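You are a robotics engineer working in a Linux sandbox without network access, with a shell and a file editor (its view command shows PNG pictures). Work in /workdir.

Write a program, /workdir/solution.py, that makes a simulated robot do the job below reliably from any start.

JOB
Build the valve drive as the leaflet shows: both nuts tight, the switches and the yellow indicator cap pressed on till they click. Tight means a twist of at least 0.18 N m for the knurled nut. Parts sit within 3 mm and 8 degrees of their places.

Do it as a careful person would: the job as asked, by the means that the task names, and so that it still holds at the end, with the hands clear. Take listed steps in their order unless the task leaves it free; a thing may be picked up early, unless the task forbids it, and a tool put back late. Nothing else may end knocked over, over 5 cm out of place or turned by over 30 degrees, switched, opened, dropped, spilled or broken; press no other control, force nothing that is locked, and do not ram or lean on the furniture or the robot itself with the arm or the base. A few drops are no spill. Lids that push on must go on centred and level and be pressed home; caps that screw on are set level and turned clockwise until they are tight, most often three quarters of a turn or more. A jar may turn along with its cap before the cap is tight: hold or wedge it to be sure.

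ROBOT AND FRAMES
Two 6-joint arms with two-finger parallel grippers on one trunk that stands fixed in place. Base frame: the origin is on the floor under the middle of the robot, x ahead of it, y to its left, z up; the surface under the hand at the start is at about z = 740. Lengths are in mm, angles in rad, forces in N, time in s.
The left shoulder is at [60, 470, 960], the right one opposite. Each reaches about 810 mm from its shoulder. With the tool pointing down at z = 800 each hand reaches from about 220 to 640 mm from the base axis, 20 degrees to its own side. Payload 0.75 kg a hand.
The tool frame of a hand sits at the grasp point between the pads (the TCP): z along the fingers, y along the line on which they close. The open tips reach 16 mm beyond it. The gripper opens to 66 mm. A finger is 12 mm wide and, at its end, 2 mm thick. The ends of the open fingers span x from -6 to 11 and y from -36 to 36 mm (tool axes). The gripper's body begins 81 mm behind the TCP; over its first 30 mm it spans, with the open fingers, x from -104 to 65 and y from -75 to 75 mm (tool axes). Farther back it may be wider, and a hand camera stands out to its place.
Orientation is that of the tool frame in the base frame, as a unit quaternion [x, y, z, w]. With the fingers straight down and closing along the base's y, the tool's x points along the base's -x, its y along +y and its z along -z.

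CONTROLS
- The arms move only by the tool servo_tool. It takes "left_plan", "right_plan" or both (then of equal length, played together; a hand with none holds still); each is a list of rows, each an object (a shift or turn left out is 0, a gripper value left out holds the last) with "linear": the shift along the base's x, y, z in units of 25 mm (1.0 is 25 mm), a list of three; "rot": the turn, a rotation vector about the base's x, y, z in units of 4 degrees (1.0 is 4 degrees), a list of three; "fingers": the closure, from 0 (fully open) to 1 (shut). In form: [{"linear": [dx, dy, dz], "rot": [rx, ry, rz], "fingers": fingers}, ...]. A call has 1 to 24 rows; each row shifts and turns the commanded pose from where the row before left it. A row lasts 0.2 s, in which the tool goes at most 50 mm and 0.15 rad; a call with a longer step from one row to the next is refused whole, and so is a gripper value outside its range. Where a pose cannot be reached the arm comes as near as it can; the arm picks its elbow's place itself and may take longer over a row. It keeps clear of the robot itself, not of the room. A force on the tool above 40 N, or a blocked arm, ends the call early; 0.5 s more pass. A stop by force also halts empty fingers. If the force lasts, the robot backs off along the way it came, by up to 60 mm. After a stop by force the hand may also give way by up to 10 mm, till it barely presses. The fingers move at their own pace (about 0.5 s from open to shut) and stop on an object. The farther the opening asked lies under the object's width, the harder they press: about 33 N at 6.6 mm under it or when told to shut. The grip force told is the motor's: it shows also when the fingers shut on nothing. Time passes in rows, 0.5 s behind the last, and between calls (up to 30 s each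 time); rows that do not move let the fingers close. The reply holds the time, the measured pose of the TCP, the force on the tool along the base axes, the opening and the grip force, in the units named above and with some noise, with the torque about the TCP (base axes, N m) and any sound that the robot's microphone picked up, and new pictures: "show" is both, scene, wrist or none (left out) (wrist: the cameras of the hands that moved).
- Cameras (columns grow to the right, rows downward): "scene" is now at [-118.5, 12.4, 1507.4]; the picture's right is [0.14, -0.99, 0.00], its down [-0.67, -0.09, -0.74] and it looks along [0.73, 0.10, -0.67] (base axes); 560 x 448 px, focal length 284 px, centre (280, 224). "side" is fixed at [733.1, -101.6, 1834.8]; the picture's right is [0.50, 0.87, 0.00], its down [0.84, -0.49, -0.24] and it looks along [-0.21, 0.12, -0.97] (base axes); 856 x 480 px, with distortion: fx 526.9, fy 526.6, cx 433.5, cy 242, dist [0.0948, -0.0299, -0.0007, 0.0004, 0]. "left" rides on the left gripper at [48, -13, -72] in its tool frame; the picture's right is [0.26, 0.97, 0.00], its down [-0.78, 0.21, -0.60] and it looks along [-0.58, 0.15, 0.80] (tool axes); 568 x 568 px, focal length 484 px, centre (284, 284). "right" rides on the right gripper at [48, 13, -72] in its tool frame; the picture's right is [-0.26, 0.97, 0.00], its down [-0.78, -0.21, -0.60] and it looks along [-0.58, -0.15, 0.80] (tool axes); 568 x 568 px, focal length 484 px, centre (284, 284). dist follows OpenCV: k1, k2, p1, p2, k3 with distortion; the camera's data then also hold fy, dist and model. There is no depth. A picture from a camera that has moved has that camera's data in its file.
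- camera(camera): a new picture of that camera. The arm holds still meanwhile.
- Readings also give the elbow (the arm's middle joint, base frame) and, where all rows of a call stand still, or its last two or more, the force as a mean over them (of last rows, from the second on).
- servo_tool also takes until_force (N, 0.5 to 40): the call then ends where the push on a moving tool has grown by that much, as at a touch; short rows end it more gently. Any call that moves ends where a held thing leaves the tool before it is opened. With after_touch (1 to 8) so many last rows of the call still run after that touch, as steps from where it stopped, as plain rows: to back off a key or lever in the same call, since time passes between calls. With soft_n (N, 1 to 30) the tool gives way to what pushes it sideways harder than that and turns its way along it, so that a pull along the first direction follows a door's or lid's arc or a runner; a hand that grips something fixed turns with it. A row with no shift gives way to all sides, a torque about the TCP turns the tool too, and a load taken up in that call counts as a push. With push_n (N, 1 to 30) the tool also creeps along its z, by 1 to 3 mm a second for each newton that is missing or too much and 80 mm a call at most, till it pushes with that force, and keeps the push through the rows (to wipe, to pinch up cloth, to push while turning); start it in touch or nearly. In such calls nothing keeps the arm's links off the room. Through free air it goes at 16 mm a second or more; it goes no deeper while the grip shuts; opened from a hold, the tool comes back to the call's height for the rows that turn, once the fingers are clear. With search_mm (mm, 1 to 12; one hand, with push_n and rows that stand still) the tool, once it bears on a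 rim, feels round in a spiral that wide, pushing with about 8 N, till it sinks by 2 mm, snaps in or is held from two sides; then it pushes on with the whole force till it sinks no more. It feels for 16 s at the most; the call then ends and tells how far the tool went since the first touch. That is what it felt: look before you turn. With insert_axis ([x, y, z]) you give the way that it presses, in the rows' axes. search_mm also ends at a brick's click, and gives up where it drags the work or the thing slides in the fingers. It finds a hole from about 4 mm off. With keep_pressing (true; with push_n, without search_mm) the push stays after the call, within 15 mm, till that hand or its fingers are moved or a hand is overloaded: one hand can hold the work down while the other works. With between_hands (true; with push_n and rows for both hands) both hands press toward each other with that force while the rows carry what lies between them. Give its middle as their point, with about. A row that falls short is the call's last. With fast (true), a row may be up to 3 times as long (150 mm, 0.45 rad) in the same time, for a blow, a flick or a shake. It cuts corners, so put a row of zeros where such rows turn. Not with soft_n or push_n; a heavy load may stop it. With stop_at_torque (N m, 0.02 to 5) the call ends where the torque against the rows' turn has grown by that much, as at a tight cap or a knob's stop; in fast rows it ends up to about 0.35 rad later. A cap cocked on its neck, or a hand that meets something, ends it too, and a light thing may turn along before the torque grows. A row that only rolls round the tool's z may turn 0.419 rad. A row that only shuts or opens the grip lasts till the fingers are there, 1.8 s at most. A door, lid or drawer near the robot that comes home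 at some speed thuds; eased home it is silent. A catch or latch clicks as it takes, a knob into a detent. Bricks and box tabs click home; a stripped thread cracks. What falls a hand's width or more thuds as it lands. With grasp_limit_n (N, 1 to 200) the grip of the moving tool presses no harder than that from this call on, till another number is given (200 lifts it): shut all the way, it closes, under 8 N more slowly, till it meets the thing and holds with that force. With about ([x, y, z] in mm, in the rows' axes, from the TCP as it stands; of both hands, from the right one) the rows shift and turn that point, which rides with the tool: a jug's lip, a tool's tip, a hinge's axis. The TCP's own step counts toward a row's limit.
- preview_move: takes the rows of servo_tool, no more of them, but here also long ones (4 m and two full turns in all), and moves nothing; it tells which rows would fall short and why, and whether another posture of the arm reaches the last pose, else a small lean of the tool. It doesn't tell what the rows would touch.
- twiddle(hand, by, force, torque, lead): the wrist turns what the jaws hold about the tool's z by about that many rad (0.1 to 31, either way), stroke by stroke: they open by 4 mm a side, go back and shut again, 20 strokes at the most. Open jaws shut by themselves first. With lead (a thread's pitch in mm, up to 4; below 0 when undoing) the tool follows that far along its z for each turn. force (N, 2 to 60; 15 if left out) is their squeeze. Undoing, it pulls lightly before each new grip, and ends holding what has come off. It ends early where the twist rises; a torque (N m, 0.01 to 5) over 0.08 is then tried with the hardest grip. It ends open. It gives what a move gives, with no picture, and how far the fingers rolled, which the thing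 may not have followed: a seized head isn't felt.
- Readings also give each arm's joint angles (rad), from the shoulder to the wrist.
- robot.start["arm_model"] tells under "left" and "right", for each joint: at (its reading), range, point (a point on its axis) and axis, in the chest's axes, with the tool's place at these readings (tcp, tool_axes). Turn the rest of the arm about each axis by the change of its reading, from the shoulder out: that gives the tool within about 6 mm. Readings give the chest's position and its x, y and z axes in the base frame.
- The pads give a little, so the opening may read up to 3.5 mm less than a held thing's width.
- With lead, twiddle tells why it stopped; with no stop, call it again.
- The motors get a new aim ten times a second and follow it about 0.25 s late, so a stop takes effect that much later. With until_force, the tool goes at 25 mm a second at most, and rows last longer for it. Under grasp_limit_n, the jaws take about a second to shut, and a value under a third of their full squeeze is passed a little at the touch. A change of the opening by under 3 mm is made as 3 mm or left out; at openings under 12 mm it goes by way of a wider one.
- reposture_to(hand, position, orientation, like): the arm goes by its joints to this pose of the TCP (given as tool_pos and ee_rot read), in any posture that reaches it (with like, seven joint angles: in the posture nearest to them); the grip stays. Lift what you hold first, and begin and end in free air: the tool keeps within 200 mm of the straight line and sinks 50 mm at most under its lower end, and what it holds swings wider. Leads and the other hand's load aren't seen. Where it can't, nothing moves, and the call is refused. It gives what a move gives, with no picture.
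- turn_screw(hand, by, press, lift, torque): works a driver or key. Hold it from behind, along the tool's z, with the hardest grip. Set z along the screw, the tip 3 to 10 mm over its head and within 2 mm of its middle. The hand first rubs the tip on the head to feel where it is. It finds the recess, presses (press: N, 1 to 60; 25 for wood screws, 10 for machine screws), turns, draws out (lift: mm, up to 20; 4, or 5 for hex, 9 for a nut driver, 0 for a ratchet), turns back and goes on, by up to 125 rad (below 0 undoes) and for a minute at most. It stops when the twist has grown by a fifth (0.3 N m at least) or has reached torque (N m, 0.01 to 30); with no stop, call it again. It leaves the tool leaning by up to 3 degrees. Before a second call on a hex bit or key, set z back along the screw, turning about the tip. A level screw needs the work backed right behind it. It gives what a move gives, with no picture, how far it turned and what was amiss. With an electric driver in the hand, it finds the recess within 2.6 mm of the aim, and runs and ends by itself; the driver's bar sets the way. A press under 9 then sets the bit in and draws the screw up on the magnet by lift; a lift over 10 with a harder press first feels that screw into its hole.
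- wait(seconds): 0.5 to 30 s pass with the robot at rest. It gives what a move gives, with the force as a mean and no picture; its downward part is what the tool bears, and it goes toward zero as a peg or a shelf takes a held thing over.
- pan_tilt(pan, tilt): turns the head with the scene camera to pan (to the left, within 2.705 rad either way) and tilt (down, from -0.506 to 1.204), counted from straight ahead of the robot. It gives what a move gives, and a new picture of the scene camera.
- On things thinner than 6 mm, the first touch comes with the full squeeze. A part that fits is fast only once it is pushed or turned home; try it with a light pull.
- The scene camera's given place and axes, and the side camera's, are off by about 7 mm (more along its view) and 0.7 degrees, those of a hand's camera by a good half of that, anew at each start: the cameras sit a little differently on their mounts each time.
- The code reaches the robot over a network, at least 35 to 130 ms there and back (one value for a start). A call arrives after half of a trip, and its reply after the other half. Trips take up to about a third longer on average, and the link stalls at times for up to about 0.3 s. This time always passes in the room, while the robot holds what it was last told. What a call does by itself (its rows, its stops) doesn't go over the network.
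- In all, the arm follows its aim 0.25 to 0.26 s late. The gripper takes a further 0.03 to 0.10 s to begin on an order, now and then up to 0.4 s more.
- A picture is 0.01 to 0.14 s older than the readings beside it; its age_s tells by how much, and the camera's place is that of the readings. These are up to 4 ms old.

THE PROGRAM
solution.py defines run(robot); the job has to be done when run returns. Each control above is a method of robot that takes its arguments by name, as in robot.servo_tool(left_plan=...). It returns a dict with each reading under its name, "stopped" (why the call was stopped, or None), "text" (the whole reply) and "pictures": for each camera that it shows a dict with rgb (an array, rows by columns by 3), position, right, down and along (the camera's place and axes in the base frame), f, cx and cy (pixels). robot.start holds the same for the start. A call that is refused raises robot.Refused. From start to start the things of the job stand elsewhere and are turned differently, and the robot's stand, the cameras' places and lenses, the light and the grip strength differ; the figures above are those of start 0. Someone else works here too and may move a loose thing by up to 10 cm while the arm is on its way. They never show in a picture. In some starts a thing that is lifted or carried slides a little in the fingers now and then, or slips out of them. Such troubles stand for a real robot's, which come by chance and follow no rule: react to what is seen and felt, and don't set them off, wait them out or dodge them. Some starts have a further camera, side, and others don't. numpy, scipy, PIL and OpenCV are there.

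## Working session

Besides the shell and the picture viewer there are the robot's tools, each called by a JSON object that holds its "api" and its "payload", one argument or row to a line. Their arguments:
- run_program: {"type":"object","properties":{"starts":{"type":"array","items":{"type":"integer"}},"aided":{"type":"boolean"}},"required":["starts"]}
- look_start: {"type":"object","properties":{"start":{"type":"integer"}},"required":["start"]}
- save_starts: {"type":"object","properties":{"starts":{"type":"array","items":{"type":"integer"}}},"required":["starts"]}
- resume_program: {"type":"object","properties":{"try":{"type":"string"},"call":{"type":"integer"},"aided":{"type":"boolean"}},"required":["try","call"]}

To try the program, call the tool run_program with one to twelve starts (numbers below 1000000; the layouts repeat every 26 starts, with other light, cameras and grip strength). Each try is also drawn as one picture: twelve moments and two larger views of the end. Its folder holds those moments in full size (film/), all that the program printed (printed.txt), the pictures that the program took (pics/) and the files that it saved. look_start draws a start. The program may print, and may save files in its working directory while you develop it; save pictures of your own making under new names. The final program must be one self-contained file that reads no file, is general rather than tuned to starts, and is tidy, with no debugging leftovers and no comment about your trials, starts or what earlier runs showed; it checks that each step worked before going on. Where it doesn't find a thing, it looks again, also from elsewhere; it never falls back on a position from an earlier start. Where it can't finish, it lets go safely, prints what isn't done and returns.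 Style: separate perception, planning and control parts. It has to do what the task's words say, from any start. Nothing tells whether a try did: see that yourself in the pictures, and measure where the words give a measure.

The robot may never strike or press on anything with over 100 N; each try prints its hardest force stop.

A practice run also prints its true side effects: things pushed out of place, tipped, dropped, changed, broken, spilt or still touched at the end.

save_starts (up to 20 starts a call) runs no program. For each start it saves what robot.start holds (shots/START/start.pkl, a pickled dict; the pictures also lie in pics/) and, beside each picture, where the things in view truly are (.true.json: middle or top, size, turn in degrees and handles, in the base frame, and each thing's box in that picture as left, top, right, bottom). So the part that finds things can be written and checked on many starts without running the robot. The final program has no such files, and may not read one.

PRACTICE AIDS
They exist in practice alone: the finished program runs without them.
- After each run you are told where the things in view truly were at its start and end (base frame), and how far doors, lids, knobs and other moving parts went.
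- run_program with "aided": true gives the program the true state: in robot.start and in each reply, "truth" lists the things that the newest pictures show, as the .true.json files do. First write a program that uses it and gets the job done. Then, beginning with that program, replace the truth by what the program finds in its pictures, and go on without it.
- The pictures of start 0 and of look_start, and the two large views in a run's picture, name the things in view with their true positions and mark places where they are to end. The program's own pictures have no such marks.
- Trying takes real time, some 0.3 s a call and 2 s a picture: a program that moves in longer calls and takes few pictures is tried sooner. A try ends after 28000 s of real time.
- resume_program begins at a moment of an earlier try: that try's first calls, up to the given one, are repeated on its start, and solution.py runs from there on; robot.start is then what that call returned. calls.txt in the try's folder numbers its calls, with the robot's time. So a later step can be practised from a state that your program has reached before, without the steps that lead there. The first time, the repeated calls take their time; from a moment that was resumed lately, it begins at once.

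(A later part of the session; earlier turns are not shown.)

{"api": "run_program", "payload": {
  "starts": [30,44,31,40,43,34,37,51,0,3,7,16],
  "aided": true
}}

```text
start 30: the program ran to its end; ended at 1352 s after 847 calls; force stops 1, the hardest at 40 N; side effects: none; picture: runs/025_start30/film.png
truly, at the start (base frame, mm): valve drive casting middle [540.0, -11.0, 788.0], turned 14.0 degrees; drive motor middle [633.0, 415.0, 754.0], turned -20.0 degrees; small gear middle [670.0, 172.0, 747.0], turned -6.0 degrees; medium gear middle [476.0, 208.0, 752.0], turned 133.0 degrees; large gear middle [448.0, 413.0, 747.0], turned -145.0 degrees; output wheel middle [582.0, 201.0, 779.0], turned -157.0 degrees; top plate middle [650.0, -417.0, 758.0], turned -112.0 degrees; spacer sleeve middle [528.0, 298.0, 771.0], turned 151.0 degrees; switch cam middle [518.0, -240.0, 749.0], turned 46.0 degrees; spacer sleeve middle [573.0, 337.0, 771.0], turned 157.0 degrees; switch cam middle [578.0, -321.0, 749.0], turned -128.0 degrees; knurled nut middle [622.0, -247.0, 752.0], turned 119.0 degrees; limit switch middle [515.0, -444.0, 746.0], turned -69.0 degrees; knurled nut middle [472.0, -388.0, 753.0], turned -101.0 degrees; limit switch middle [514.0, -370.0, 751.0], turned -40.0 degrees; indicator cap middle [692.0, -259.0, 747.0], turned -3.0 degrees
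truly, at the end (base frame, mm): valve drive casting middle [540.0, -3.0, 788.0], turned 15.0 degrees; drive motor middle [486.0, -18.0, 778.0], turned 67.0 degrees; small gear middle [507.0, -12.0, 793.0], turned -50.0 degrees; medium gear middle [530.0, -6.0, 800.0], turned 49.0 degrees; large gear middle [556.0, 1.0, 807.0], turned 110.0 degrees; output wheel middle [585.0, 8.0, 817.0], turned 156.0 degrees; top plate middle [540.0, -3.0, 822.0], turned 15.0 degrees; spacer sleeve middle [448.0, -29.0, 790.0], turned 102.0 degrees; switch cam middle [516.0, -241.0, 749.0], turned 46.0 degrees; spacer sleeve middle [633.0, 21.0, 790.0], turned 21.0 degrees; switch cam middle [576.0, -321.0, 749.0], turned -128.0 degrees; knurled nut middle [447.0, -28.0, 828.0], turned 123.0 degrees; limit switch middle [515.0, -444.0, 746.0], turned -69.0 degrees; knurled nut middle [633.0, 21.0, 828.0], turned 3.0 degrees; limit switch middle [512.0, -370.0, 751.0], turned -41.0 degrees; indicator cap middle [692.0, -259.0, 747.0], turned -3.0 degrees
fitted 9 setbacks 7 1352s cpu 84 MB 239 ^
RuntimeError: setbacks

start 44: the program ran to its end; ended at 591 s after 403 calls; force stops 3, the hardest at 40 N; side effects: none; picture: runs/025_start44/film.png
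truly, at the start (base frame, mm): valve drive casting middle [577.0, 10.0, 788.0], turned 14.0 degrees; drive motor middle [480.0, 406.0, 754.0], turned 35.0 degrees; small gear middle [668.0, 399.0, 747.0], turned 17.0 degrees; medium gear middle [479.0, 157.0, 752.0], turned -97.0 degrees; large gear middle [557.0, 280.0, 752.0], turned -176.0 degrees; output wheel middle [674.0, 205.0, 774.0], turned -176.0 degrees; top plate middle [618.0, -442.0, 756.0], turned -83.0 degrees; spacer sleeve middle [623.0, 158.0, 771.0], turned 90.0 degrees; switch cam middle [528.0, -280.0, 749.0], turned -15.0 degrees; spacer sleeve middle [609.0, 324.0, 771.0], turned 77.0 degrees; switch cam middle [573.0, -272.0, 749.0], turned 34.0 degrees; knurled nut middle [496.0, -405.0, 752.0], turned -117.0 degrees; limit switch middle [438.0, -420.0, 746.0], turned 73.0 degrees; knurled nut middle [476.0, -262.0, 752.0], turned 43.0 degrees; limit switch middle [494.0, -368.0, 751.0], turned -91.0 degrees; indicator cap middle [530.0, -342.0, 752.0], turned -106.0 degrees
truly, at the end (base frame, mm): valve drive casting middle [576.0, 18.0, 788.0], turned 17.0 degrees; drive motor middle [524.0, 2.0, 778.0], turned -147.0 degrees; small gear middle [543.0, 8.0, 793.0], turned -30.0 degrees; medium gear middle [566.0, 16.0, 800.0], turned -165.0 degrees; large gear middle [592.0, 24.0, 807.0], turned 101.0 degrees; output wheel middle [620.0, 33.0, 817.0], turned 142.0 degrees; top plate middle [618.0, -442.0, 756.0], turned -83.0 degrees; spacer sleeve middle [484.0, -10.0, 790.0], turned 77.0 degrees; switch cam middle [528.0, -280.0, 749.0], turned -15.0 degrees; spacer sleeve middle [672.0, 30.0, 790.0], turned -43.0 degrees; switch cam middle [573.0, -272.0, 749.0], turned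 34.0 degrees; knurled nut middle [496.0, -405.0, 752.0], turned -117.0 degrees; limit switch middle [438.0, -420.0, 746.0], turned 73.0 degrees; knurled nut middle [476.0, -262.0, 752.0], turned 43.0 degrees; limit switch middle [494.0, -368.0, 751.0], turned -91.0 degrees; indicator cap middle [530.0, -342.0, 752.0], turned -106.0 degrees
fitted 6 setbacks 3 591s cpu 53 MB 228 ^
RuntimeError: setbacks

start 31: the program ran to its end; ended at 854 s after 490 calls; force stops 0; side effects: none; picture: runs/025_start31/film.png
truly, at the start (base frame, mm): valve drive casting middle [519.0, 61.0, 788.0], turned -7.0 degrees; drive motor middle [449.0, 564.0, 754.0], turned 171.0 degrees; small gear middle [578.0, 503.0, 752.0], turned 26.0 degrees; medium gear middle [505.0, 548.0, 747.0], turned 6.0 degrees; large gear middle [539.0, 359.0, 752.0], turned 165.0 degrees; output wheel middle [633.0, 368.0, 774.0], turned -120.0 degrees; top plate middle [612.0, -197.0, 759.0], turned 72.0 degrees; spacer sleeve middle [523.0, 442.0, 771.0], turned 42.0 degrees; switch cam middle [535.0, -102.0, 749.0], turned 115.0 degrees; spacer sleeve middle [502.0, 503.0, 771.0], turned 82.0 degrees; switch cam middle [469.0, -303.0, 744.0], turned 125.0 degrees; knurled nut middle [518.0, -51.0, 752.0], turned -26.0 degrees; limit switch middle [397.0, -284.0, 746.0], turned -92.0 degrees; knurled nut middle [465.0, -111.0, 752.0], turned -94.0 degrees; limit switch middle [395.0, -211.0, 746.0], turned -104.0 degrees; indicator cap middle [473.0, -156.0, 752.0], turned -73.0 degrees
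truly, at the end (base frame, mm): valve drive casting middle [523.0, 60.0, 788.0], turned -7.0 degrees; drive motor middle [468.0, 67.0, 778.0], turned 163.0 degrees; small gear middle [489.0, 64.0, 793.0], turned -16.0 degrees; medium gear middle [513.0, 61.0, 800.0], turned -109.0 degrees; large gear middle [539.0, 58.0, 807.0], turned 101.0 degrees; output wheel middle [569.0, 54.0, 817.0], turned -163.0 degrees; top plate middle [523.0, 60.0, 822.0], turned -8.0 degrees; spacer sleeve middle [428.0, 72.0, 790.0], turned -20.0 degrees; switch cam middle [535.0, -102.0, 749.0], turned 115.0 degrees; spacer sleeve middle [618.0, 48.0, 790.0], turned -5.0 degrees; switch cam middle [469.0, -303.0, 744.0], turned 125.0 degrees; knurled nut middle [427.0, 72.0, 828.0], turned -71.0 degrees; limit switch middle [534.0, 42.0, 831.0], turned 172.0 degrees; knurled nut middle [618.0, 48.0, 828.0], turned -127.0 degrees; limit switch middle [395.0, -211.0, 746.0], turned -104.0 degrees; indicator cap middle [473.0, -156.0, 752.0], turned -73.0 degrees
fitted 11 setbacks 7 854s cpu 99 MB 234 ^
RuntimeError: setbacks

start 40: the program ran to its end; ended at 1170 s after 707 calls; force stops 0; side effects: none; picture: runs/025_start40/film.png
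truly, at the start (base frame, mm): valve drive casting middle [560.0, 94.0, 788.0], turned -4.0 degrees; drive motor middle [527.0, 425.0, 759.0], turned 120.0 degrees; small gear middle [476.0, 407.0, 752.0], turned -114.0 degrees; medium gear middle [527.0, 262.0, 752.0], turned 143.0 degrees; large gear middle [543.0, 330.0, 752.0], turned -75.0 degrees; output wheel middle [626.0, 270.0, 779.0], turned 97.0 degrees; top plate middle [660.0, -170.0, 760.0], turned -109.0 degrees; spacer sleeve middle [481.0, 348.0, 771.0], turned 64.0 degrees; switch cam middle [446.0, -201.0, 744.0], turned 171.0 degrees; spacer sleeve middle [611.0, 376.0, 771.0], turned 119.0 degrees; switch cam middle [552.0, -153.0, 749.0], turned -50.0 degrees; knurled nut middle [536.0, -207.0, 752.0], turned 41.0 degrees; limit switch middle [489.0, -202.0, 751.0], turned 57.0 degrees; knurled nut middle [485.0, -351.0, 747.0], turned 36.0 degrees; limit switch middle [567.0, -283.0, 751.0], turned 128.0 degrees; indicator cap middle [575.0, -352.0, 747.0], turned 124.0 degrees
truly, at the end (base frame, mm): valve drive casting middle [560.0, 95.0, 788.0], turned -3.0 degrees; drive motor middle [505.0, 99.0, 778.0], turned 83.0 degrees; small gear middle [526.0, 97.0, 793.0], turned -180.0 degrees; medium gear middle [550.0, 96.0, 800.0], turned 99.0 degrees; large gear middle [577.0, 94.0, 807.0], turned -112.0 degrees; output wheel middle [607.0, 93.0, 817.0], turned 66.0 degrees; top plate middle [560.0, 95.0, 822.0], turned -3.0 degrees; spacer sleeve middle [464.0, 101.0, 790.0], turned 60.0 degrees; switch cam middle [607.0, 90.0, 825.0], turned -2.0 degrees; spacer sleeve middle [657.0, 90.0, 790.0], turned 33.0 degrees; switch cam middle [608.0, 90.0, 834.0], turned 6.0 degrees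; knurled nut middle [464.0, 100.0, 828.0], turned -25.0 degrees; limit switch middle [573.0, 78.0, 831.0], turned -3.0 degrees; knurled nut middle [656.0, 90.0, 828.0], turned 81.0 degrees; limit switch middle [574.0, 110.0, 831.0], turned -3.0 degrees; indicator cap middle [607.0, 93.0, 850.0], turned 180.0 degrees
fitted 15 setbacks 5 1170s cpu 110 MB 251

start 43: the program ran to its end; ended at 1010 s after 588 calls; force stops 1, the hardest at 40 N; side effects: none; picture: runs/025_start43/film.png
truly, at the start (base frame, mm): valve drive casting middle [497.0, 11.0, 788.0], turned -13.0 degrees; drive motor middle [590.0, 461.0, 754.0], turned -116.0 degrees; small gear middle [548.0, 381.0, 752.0], turned 5.0 degrees; medium gear middle [445.0, 223.0, 752.0], turned -94.0 degrees; large gear middle [513.0, 274.0, 752.0], turned -94.0 degrees; output wheel middle [639.0, 343.0, 774.0], turned 4.0 degrees; top plate middle [577.0, -250.0, 761.0], turned -90.0 degrees; spacer sleeve middle [558.0, 271.0, 771.0], turned -70.0 degrees; switch cam middle [467.0, -400.0, 744.0], turned 113.0 degrees; spacer sleeve middle [495.0, 352.0, 771.0], turned 120.0 degrees; switch cam middle [506.0, -316.0, 749.0], turned 179.0 degrees; knurled nut middle [397.0, -226.0, 747.0], turned -67.0 degrees; limit switch middle [442.0, -148.0, 751.0], turned 172.0 degrees; knurled nut middle [424.0, -335.0, 753.0], turned -139.0 degrees; limit switch middle [506.0, -403.0, 746.0], turned -107.0 degrees; indicator cap middle [634.0, -291.0, 747.0], turned -154.0 degrees
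truly, at the end (base frame, mm): valve drive casting middle [494.0, 7.0, 788.0], turned -19.0 degrees; drive motor middle [442.0, 24.0, 778.0], turned -135.0 degrees; small gear middle [462.0, 17.0, 793.0], turned -39.0 degrees; medium gear middle [484.0, 10.0, 800.0], turned -156.0 degrees; large gear middle [510.0, 1.0, 807.0], turned -179.0 degrees; output wheel middle [538.0, -8.0, 817.0], turned -30.0 degrees; top plate middle [493.0, 7.0, 822.0], turned -19.0 degrees; spacer sleeve middle [403.0, 37.0, 790.0], turned -90.0 degrees; switch cam middle [467.0, -400.0, 744.0], turned 113.0 degrees; spacer sleeve middle [585.0, -23.0, 790.0], turned -5.0 degrees; switch cam middle [508.0, -316.0, 749.0], turned 179.0 degrees; knurled nut middle [403.0, 37.0, 828.0], turned 147.0 degrees; limit switch middle [443.0, -148.0, 751.0], turned 172.0 degrees; knurled nut middle [585.0, -24.0, 828.0], turned 146.0 degrees; limit switch middle [506.0, -403.0, 746.0], turned -107.0 degrees; indicator cap middle [636.0, -291.0, 747.0], turned -155.0 degrees
fitted 9 setbacks 10 1010s cpu 120 MB 231 ^
RuntimeError: setbacks

start 34: the program ran to its end; ended at 335 s after 234 calls; force stops 0; side effects: none; picture: runs/025_start34/film.png
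truly, at the start (base frame, mm): valve drive casting middle [507.0, 130.0, 788.0], turned 165.0 degrees; drive motor middle [519.0, 448.0, 759.0], turned 150.0 degrees; small gear middle [542.0, 558.0, 747.0], turned -144.0 degrees; medium gear middle [459.0, 496.0, 752.0], turned -115.0 degrees; large gear middle [457.0, 404.0, 752.0], turned -32.0 degrees; output wheel middle [520.0, 297.0, 779.0], turned -9.0 degrees; top plate middle [631.0, -126.0, 756.0], turned 4.0 degrees; spacer sleeve middle [633.0, 493.0, 766.0], turned 145.0 degrees; switch cam middle [517.0, -172.0, 749.0], turned 23.0 degrees; spacer sleeve middle [570.0, 400.0, 771.0], turned -19.0 degrees; switch cam middle [449.0, -192.0, 749.0], turned -101.0 degrees; knurled nut middle [476.0, -42.0, 753.0], turned -102.0 degrees; limit switch middle [469.0, -295.0, 746.0], turned -150.0 degrees; knurled nut middle [576.0, -198.0, 752.0], turned 62.0 degrees; limit switch middle [398.0, -270.0, 746.0], turned 70.0 degrees; indicator cap middle [576.0, -50.0, 752.0], turned 132.0 degrees
truly, at the end (base frame, mm): valve drive casting middle [507.0, 130.0, 788.0], turned 165.0 degrees; drive motor middle [559.0, 116.0, 778.0], turned 80.0 degrees; small gear middle [539.0, 122.0, 793.0], turned -170.0 degrees; medium gear middle [517.0, 127.0, 800.0], turned -154.0 degrees; large gear middle [490.0, 134.0, 807.0], turned -12.0 degrees; output wheel middle [461.0, 142.0, 817.0], turned -143.0 degrees; top plate middle [352.0, 67.0, 746.0], turned 119.0 degrees; spacer sleeve middle [413.0, 154.0, 790.0], turned 154.0 degrees; switch cam middle [517.0, -172.0, 749.0], turned 23.0 degrees; spacer sleeve middle [600.0, 105.0, 790.0], turned -77.0 degrees; switch cam middle [449.0, -192.0, 749.0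], turned -101.0 degrees; knurled nut middle [476.0, -42.0, 753.0], turned -102.0 degrees; limit switch middle [469.0, -295.0, 746.0], turned -150.0 degrees; knurled nut middle [576.0, -198.0, 752.0], turned 62.0 degrees; limit switch middle [398.0, -270.0, 746.0], turned 70.0 degrees; indicator cap middle [576.0, -50.0, 752.0], turned 132.0 degrees
fitted 7 setbacks 5 335s cpu 66 MB 235 ^
RuntimeError: setbacks

start 37: the program ran to its end; ended at 448 s after 300 calls; force stops 0; side effects: none; picture: runs/025_start37/film.png
truly, at the start (base frame, mm): valve drive casting middle [455.0, 82.0, 788.0], turned 17.0 degrees; drive motor middle [500.0, 365.0, 759.0], turned 36.0 degrees; small gear middle [496.0, 296.0, 752.0], turned -26.0 degrees; medium gear middle [589.0, 344.0, 752.0], turned 87.0 degrees; large gear middle [426.0, 464.0, 747.0], turned -53.0 degrees; output wheel middle [597.0, 271.0, 779.0], turned -154.0 degrees; top plate middle [600.0, -209.0, 760.0], turned 113.0 degrees; spacer sleeve middle [441.0, 341.0, 771.0], turned 134.0 degrees; switch cam middle [505.0, -282.0, 749.0], turned 87.0 degrees; spacer sleeve middle [505.0, 223.0, 771.0], turned -130.0 degrees; switch cam middle [440.0, -150.0, 749.0], turned -120.0 degrees; knurled nut middle [592.0, -385.0, 747.0], turned 61.0 degrees; limit switch middle [440.0, -267.0, 754.0], turned -90.0 degrees; knurled nut middle [381.0, -214.0, 747.0], turned 76.0 degrees; limit switch middle [501.0, -400.0, 746.0], turned 39.0 degrees; indicator cap middle [432.0, -392.0, 747.0], turned 165.0 degrees
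truly, at the end (base frame, mm): valve drive casting middle [455.0, 82.0, 788.0], turned 17.0 degrees; drive motor middle [403.0, 66.0, 778.0], turned 53.0 degrees; small gear middle [423.0, 72.0, 793.0], turned -143.0 degrees; medium gear middle [446.0, 79.0, 800.0], turned 144.0 degrees; large gear middle [471.0, 87.0, 807.0], turned -99.0 degrees; output wheel middle [596.0, 281.0, 769.0], turned -164.0 degrees; top plate middle [600.0, -209.0, 760.0], turned 113.0 degrees; spacer sleeve middle [441.0, 341.0, 771.0], turned 134.0 degrees; switch cam middle [505.0, -282.0, 749.0], turned 87.0 degrees; spacer sleeve middle [505.0, 223.0, 771.0], turned -130.0 degrees; switch cam middle [440.0, -150.0, 749.0], turned -120.0 degrees; knurled nut middle [592.0, -385.0, 747.0], turned 61.0 degrees; limit switch middle [440.0, -267.0, 754.0], turned -90.0 degrees; knurled nut middle [381.0, -214.0, 747.0], turned 76.0 degrees; limit switch middle [501.0, -400.0, 746.0], turned 39.0 degrees; indicator cap middle [432.0, -392.0, 747.0], turned 165.0 degrees
fitted 4 setbacks 5 448s cpu 87 MB 227 ^
RuntimeError: setbacks

start 51: the program ran to its end; ended at 352 s after 226 calls; force stops 0; side effects: none; picture: runs/025_start51/film.png
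truly, at the start (base frame, mm): valve drive casting middle [494.0, 187.0, 788.0], turned -91.0 degrees; drive motor middle [612.0, 613.0, 754.0], turned 68.0 degrees; small gear middle [395.0, 389.0, 747.0], turned -41.0 degrees; medium gear middle [522.0, 373.0, 752.0], turned -19.0 degrees; large gear middle [493.0, 456.0, 752.0], turned -105.0 degrees; output wheel middle [581.0, 380.0, 779.0], turned -90.0 degrees; top plate middle [634.0, -169.0, 756.0], turned -59.0 degrees; spacer sleeve middle [438.0, 495.0, 771.0], turned -174.0 degrees; switch cam middle [540.0, -8.0, 749.0], turned -179.0 degrees; spacer sleeve middle [566.0, 454.0, 771.0], turned 163.0 degrees; switch cam middle [541.0, -188.0, 749.0], turned -60.0 degrees; knurled nut middle [588.0, 3.0, 752.0], turned 160.0 degrees; limit switch middle [452.0, -255.0, 746.0], turned -31.0 degrees; knurled nut middle [447.0, -116.0, 752.0], turned 170.0 degrees; limit switch middle [429.0, -5.0, 751.0], turned 73.0 degrees; indicator cap middle [515.0, -254.0, 747.0], turned 163.0 degrees
truly, at the end (base frame, mm): valve drive casting middle [494.0, 187.0, 788.0], turned -91.0 degrees; drive motor middle [495.0, 241.0, 778.0], turned -22.0 degrees; small gear middle [495.0, 221.0, 793.0], turned -127.0 degrees; medium gear middle [494.0, 197.0, 800.0], turned -159.0 degrees; large gear middle [494.0, 170.0, 807.0], turned -41.0 degrees; output wheel middle [494.0, 140.0, 817.0], turned 180.0 degrees; top plate middle [602.0, -186.0, 756.0], turned -80.0 degrees; spacer sleeve middle [493.0, 91.0, 790.0], turned 51.0 degrees; switch cam middle [529.0, -14.0, 749.0], turned 175.0 degrees; spacer sleeve middle [495.0, 283.0, 790.0], turned 73.0 degrees; switch cam middle [513.0, -193.0, 749.0], turned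 -66.0 degrees; knurled nut middle [578.0, -8.0, 752.0], turned 154.0 degrees; limit switch middle [452.0, -255.0, 746.0], turned -31.0 degrees; knurled nut middle [426.0, -112.0, 752.0], turned 164.0 degrees; limit switch middle [419.0, 0.0, 751.0], turned 67.0 degrees; indicator cap middle [515.0, -254.0, 747.0], turned 163.0 degrees
fitted 7 setbacks 5 352s cpu 69 MB 226 ^
RuntimeError: setbacks

start 0: the program ran to its end; ended at 291 s after 212 calls; force stops 0; side effects: none; picture: runs/025_start0/film.png
truly, at the start (base frame, mm): valve drive casting middle [476.0, 11.0, 788.0], turned 9.0 degrees; drive motor middle [600.0, 208.0, 759.0], turned 11.0 degrees; small gear middle [473.0, 256.0, 752.0], turned 36.0 degrees; medium gear middle [580.0, 318.0, 752.0], turned 35.0 degrees; large gear middle [554.0, 451.0, 747.0], turned -70.0 degrees; output wheel middle [483.0, 458.0, 774.0], turned -8.0 degrees; top plate middle [609.0, -309.0, 760.0], turned -77.0 degrees; spacer sleeve middle [426.0, 444.0, 766.0], turned 19.0 degrees; switch cam middle [479.0, -161.0, 749.0], turned 102.0 degrees; spacer sleeve middle [545.0, 257.0, 771.0], turned 38.0 degrees; switch cam middle [452.0, -242.0, 749.0], turned -102.0 degrees; knurled nut middle [426.0, -144.0, 753.0], turned -74.0 degrees; limit switch middle [631.0, -137.0, 746.0], turned -88.0 degrees; knurled nut middle [396.0, -279.0, 747.0], turned -93.0 degrees; limit switch middle [508.0, -382.0, 746.0], turned 175.0 degrees; indicator cap middle [435.0, -338.0, 752.0], turned -94.0 degrees
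truly, at the end (base frame, mm): valve drive casting middle [476.0, 11.0, 788.0], turned 9.0 degrees; drive motor middle [422.0, 3.0, 778.0], turned -1.0 degrees; small gear middle [481.0, 130.0, 747.0], turned -67.0 degrees; medium gear middle [551.0, 138.0, 747.0], turned -4.0 degrees; large gear middle [580.0, 325.0, 752.0], turned -103.0 degrees; output wheel middle [548.0, 344.0, 779.0], turned -34.0 degrees; top plate middle [609.0, -309.0, 760.0], turned -77.0 degrees; spacer sleeve middle [446.0, 457.0, 749.0], turned 0.0 degrees; switch cam middle [483.0, -152.0, 749.0], turned 98.0 degrees; spacer sleeve middle [542.0, 242.0, 771.0], turned 29.0 degrees; switch cam middle [524.0, 18.0, 811.0], turned 10.0 degrees; knurled nut middle [426.0, -150.0, 757.0], turned 4.0 degrees; limit switch middle [631.0, -137.0, 746.0], turned -88.0 degrees; knurled nut middle [396.0, -279.0, 747.0], turned -93.0 degrees; limit switch middle [508.0, -382.0, 746.0], turned 175.0 degrees; indicator cap middle [458.0, -178.0, 752.0], turned 76.0 degrees
drops 11 291s

start 3: the program ran to its end; ended at 344 s after 256 calls; force stops 0; side effects: none; picture: runs/025_start3/film.png
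truly, at the start (base frame, mm): valve drive casting middle [502.0, 79.0, 788.0], turned -64.0 degrees; drive motor middle [353.0, 511.0, 754.0], turned 96.0 degrees; small gear middle [473.0, 338.0, 752.0], turned 13.0 degrees; medium gear middle [478.0, 441.0, 752.0], turned 136.0 degrees; large gear middle [393.0, 312.0, 752.0], turned 96.0 degrees; output wheel middle [536.0, 351.0, 779.0], turned 149.0 degrees; top plate middle [527.0, -200.0, 761.0], turned -90.0 degrees; spacer sleeve middle [584.0, 449.0, 766.0], turned -98.0 degrees; switch cam middle [380.0, -335.0, 744.0], turned -46.0 degrees; spacer sleeve middle [418.0, 368.0, 771.0], turned -92.0 degrees; switch cam middle [453.0, -200.0, 749.0], turned -90.0 degrees; knurled nut middle [446.0, -241.0, 752.0], turned 89.0 degrees; limit switch middle [380.0, -236.0, 751.0], turned -155.0 degrees; knurled nut middle [423.0, -153.0, 752.0], turned 75.0 degrees; limit switch middle [438.0, -350.0, 746.0], turned -72.0 degrees; indicator cap middle [552.0, -355.0, 747.0], turned 172.0 degrees
truly, at the end (base frame, mm): valve drive casting middle [502.0, 79.0, 788.0], turned -64.0 degrees; drive motor middle [477.0, 128.0, 783.0], turned 22.0 degrees; small gear middle [524.0, 404.0, 752.0], turned 7.0 degrees; medium gear middle [491.0, 425.0, 752.0], turned 134.0 degrees; large gear middle [405.0, 299.0, 752.0], turned 91.0 degrees; output wheel middle [543.0, 336.0, 779.0], turned 146.0 degrees; top plate middle [527.0, -200.0, 761.0], turned -90.0 degrees; spacer sleeve middle [395.0, 180.0, 766.0], turned -47.0 degrees; switch cam middle [488.0, -261.0, 749.0], turned 124.0 degrees; spacer sleeve middle [517.0, 10.0, 773.0], turned -122.0 degrees; switch cam middle [422.0, -153.0, 749.0], turned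 -98.0 degrees; knurled nut middle [455.0, -231.0, 752.0], turned 88.0 degrees; limit switch middle [380.0, -236.0, 751.0], turned -155.0 degrees; knurled nut middle [368.0, -31.0, 747.0], turned 75.0 degrees; limit switch middle [446.0, -362.0, 749.0], turned 24.0 degrees; indicator cap middle [697.0, -213.0, 747.0], turned 170.0 degrees
drops 13 344s

start 7: the program ran to its end; ended at 306 s after 215 calls; force stops 0; side effects: vd sleeve1 on the floor; picture: runs/025_start7/film.png
truly, at the start (base frame, mm): valve drive casting middle [539.0, -65.0, 788.0], turned 177.0 degrees; drive motor middle [539.0, 372.0, 759.0], turned 25.0 degrees; small gear middle [490.0, 260.0, 752.0], turned -60.0 degrees; medium gear middle [651.0, 377.0, 752.0], turned -107.0 degrees; large gear middle [572.0, 195.0, 752.0], turned 79.0 degrees; output wheel middle [575.0, 271.0, 779.0], turned -146.0 degrees; top plate middle [664.0, -296.0, 759.0], turned 79.0 degrees; spacer sleeve middle [447.0, 318.0, 766.0], turned 80.0 degrees; switch cam middle [564.0, -434.0, 744.0], turned 158.0 degrees; spacer sleeve middle [668.0, 299.0, 771.0], turned -39.0 degrees; switch cam middle [656.0, -451.0, 744.0], turned -43.0 degrees; knurled nut middle [450.0, -279.0, 750.0], turned -120.0 degrees; limit switch middle [479.0, -374.0, 751.0], turned -87.0 degrees; knurled nut middle [452.0, -453.0, 747.0], turned -33.0 degrees; limit switch middle [541.0, -385.0, 751.0], turned -96.0 degrees; indicator cap middle [549.0, -344.0, 752.0], turned -177.0 degrees
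truly, at the end (base frame, mm): valve drive casting middle [539.0, -65.0, 788.0], turned 177.0 degrees; drive motor middle [404.0, 41.0, 754.0], turned -31.0 degrees; small gear middle [432.0, 153.0, 747.0], turned -38.0 degrees; medium gear middle [654.0, 91.0, 749.0], turned 147.0 degrees; large gear middle [487.0, -152.0, 747.0], turned 122.0 degrees; output wheel middle [563.0, 87.0, 775.0], turned 178.0 degrees; top plate middle [664.0, -296.0, 759.0], turned 79.0 degrees; spacer sleeve middle [443.0, -60.0, 790.0], turned -14.0 degrees; switch cam middle [568.0, -419.0, 755.0], turned 153.0 degrees; spacer sleeve middle [495.0, 84.0, 9.0], turned 84.0 degrees; switch cam middle [591.0, -414.0, 754.0], turned -80.0 degrees; knurled nut middle [450.0, -279.0, 750.0], turned -120.0 degrees; limit switch middle [479.0, -374.0, 751.0], turned -87.0 degrees; knurled nut middle [468.0, -438.0, 747.0], turned -30.0 degrees; limit switch middle [541.0, -385.0, 751.0], turned -96.0 degrees; indicator cap middle [503.0, -327.0, 752.0], turned 166.0 degrees
drops 11 306s

start 16: the program ran to its end; ended at 301 s after 193 calls; force stops 0; side effects: none; picture: runs/025_start16/film.png
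truly, at the start (base frame, mm): valve drive casting middle [525.0, 113.0, 788.0], turned 164.0 degrees; drive motor middle [446.0, 465.0, 759.0], turned 130.0 degrees; small gear middle [544.0, 379.0, 752.0], turned -69.0 degrees; medium gear middle [491.0, 327.0, 752.0], turned -176.0 degrees; large gear middle [507.0, 474.0, 752.0], turned -74.0 degrees; output wheel middle [633.0, 369.0, 774.0], turned 172.0 degrees; top plate middle [604.0, -246.0, 760.0], turned 88.0 degrees; spacer sleeve middle [522.0, 425.0, 771.0], turned -34.0 degrees; switch cam middle [561.0, -142.0, 749.0], turned 153.0 degrees; spacer sleeve middle [565.0, 316.0, 771.0], turned 175.0 degrees; switch cam middle [509.0, -58.0, 749.0], turned 56.0 degrees; knurled nut middle [554.0, -54.0, 752.0], turned 82.0 degrees; limit switch middle [357.0, -125.0, 746.0], turned 124.0 degrees; knurled nut middle [399.0, -73.0, 749.0], turned 10.0 degrees; limit switch middle [428.0, -221.0, 751.0], turned 104.0 degrees; indicator cap middle [542.0, -234.0, 752.0], turned 138.0 degrees
truly, at the end (base frame, mm): valve drive casting middle [525.0, 113.0, 788.0], turned 164.0 degrees; drive motor middle [485.0, 295.0, 759.0], turned -5.0 degrees; small gear middle [582.0, 226.0, 747.0], turned -90.0 degrees; medium gear middle [491.0, 327.0, 752.0], turned -176.0 degrees; large gear middle [514.0, 14.0, 747.0], turned -1.0 degrees; output wheel middle [600.0, 287.0, 779.0], turned 131.0 degrees; top plate middle [604.0, -246.0, 760.0], turned 88.0 degrees; spacer sleeve middle [522.0, 409.0, 771.0], turned -42.0 degrees; switch cam middle [501.0, -69.0, 756.0], turned 178.0 degrees; spacer sleeve middle [605.0, -6.0, 749.0], turned -46.0 degrees; switch cam middle [509.0, -58.0, 749.0], turned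 56.0 degrees; knurled nut middle [580.0, 3.0, 747.0], turned 74.0 degrees; limit switch middle [357.0, -125.0, 746.0], turned 124.0 degrees; knurled nut middle [399.0, -73.0, 749.0], turned 10.0 degrees; limit switch middle [428.0, -221.0, 751.0], turned 104.0 degrees; indicator cap middle [540.0, -218.0, 752.0], turned 140.0 degrees
drops 9 301s
```

```bash
cd /workdir; sort -n /tmp/mem.txt | tail -1; for s in 30 44 31 40 43 34 37 51; do echo "--- $s"; grep -E "SETBACK|==|Error" runs/025_start$s/notes.txt | cut -c1-110 | awk '/==/{h=$0;next} {if(h!="")print h; h=""; print}' | sed 's/SETBACK//' ; done
```

```text
2326
--- 30
196 265s == top plate
215 298s  no hand can bring the top plate to its seat
239 336s == nut
241 341s  the nut cannot be gripped as planned
361 553s == nut
804 1298s  the fingers did not close on the nut
814 1310s  the fingers did not close on the nut
824 1322s  the fingers did not close on the nut
834 1333s  the fingers did not close on the nut
844 1345s  the fingers did not close on the nut
    if len(last)>4 or sum('not found' in n for n in last): raise RuntimeError('setbacks')
RuntimeError: setbacks
--- 44
174 250s == sleeve
242 350s  the sleeve does not go onto its seat
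316 454s  the sleeve is not in its place
402 587s  the sleeve was not found
    if len(last)>4 or sum('not found' in n for n in last): raise RuntimeError('setbacks')
RuntimeError: setbacks
--- 31
183 260s == top plate
201 292s  no hand can bring the top plate to its seat
305 519s == nut
413 716s  the fingers did not close on the nut
460 781s == switch
464 790s  the switch is not where it was
476 813s  the switch is not where it was
479 824s  the switch is not where it was
479 824s  no hand can bring the switch to its seat
488 851s  the left hand was stopped on its way
    if len(last)>4 or sum('not found' in n for n in last): raise RuntimeError('setbacks')
RuntimeError: setbacks
--- 40
40 63s == motor
44 71s  the motor is not where it was
184 249s == top plate
203 282s  no hand can bring the top plate to its seat
311 515s == nut
439 761s  the fingers did not close on the nut
462 793s == switch
467 803s  the switch is not where it was
479 826s  the switch is not where it was
--- 43
68 106s == white gear
68 106s  no hand can bring the white gear to its seat
86 150s  no hand can bring the white gear to its seat
104 189s  no hand can bring the white gear to its seat
238 374s == sleeve
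259 406s  the sleeve is not in its place
280 438s  the sleeve is not in its place
424 712s == nut
550 952s  the fingers did not close on the nut
561 969s  the fingers did not close on the nut
569 980s  the fingers did not close on the nut
577 991s  the fingers did not close on the nut
585 1003s  the fingers did not close on the nut
    if len(last)>4 or sum('not found' in n for n in last): raise RuntimeError('setbacks')
RuntimeError: setbacks
--- 34
200 266s == top plate
223 301s  no hand can bring the top plate to its seat
227 313s  no hand can bring the top plate to its seat
229 318s  no hand can bring the top plate to its seat
231 323s  no hand can bring the top plate to its seat
233 328s  no hand can bring the top plate to its seat
    if len(last)>4 or sum('not found' in n for n in last): raise RuntimeError('setbacks')
RuntimeError: setbacks
--- 37
124 179s == output wheel
131 192s  the fingers did not get round the output wheel
133 195s  the output wheel is not where it was
175 257s  the output wheel is not where it was
219 322s  the output wheel is not where it was
299 440s  the output wheel is not where it was
    if len(last)>4 or sum('not found' in n for n in last): raise RuntimeError('setbacks')
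RuntimeError: setbacks
--- 51
171 242s == top plate
217 327s  no hand can bring the top plate to its seat
219 332s  no hand can bring the top plate to its seat
221 336s  no hand can bring the top plate to its seat
223 341s  no hand can bring the top plate to its seat
225 346s  no hand can bring the top plate to its seat
    if len(last)>4 or sum('not found' in n for n in last): raise RuntimeError('setbacks')
RuntimeError: setbacks
```

```bash
cd /workdir; ls; wc -l src/*.py; ls runs | tail -20
```

```text
dev
pics
runs
shots
solution.py
src
start0
tools
   245 src/s10_geometry.py
   208 src/s20_models.py
   126 src/s22_job.py
    82 src/s25_kinematics.py
   264 src/s30_tracking.py
    91 src/s35_calibration.py
   111 src/s38_room.py
    59 src/s40_finding.py
   206 src/s42_spotting.py
   351 src/s45_planning.py
   259 src/s50_arm.py
   247 src/s55_eyes.py
   205 src/s60_handling.py
   169 src/s65_fastening.py
   104 src/s70_building.py
  2727 total
024_start14
024_start17
024_start18
024_start2
024_start22
024_start23
024_start4
024_start5
025_start0
025_start16
025_start3
025_start30
025_start31
025_start34
025_start37
025_start40
025_start43
025_start44
025_start51
025_start7
```

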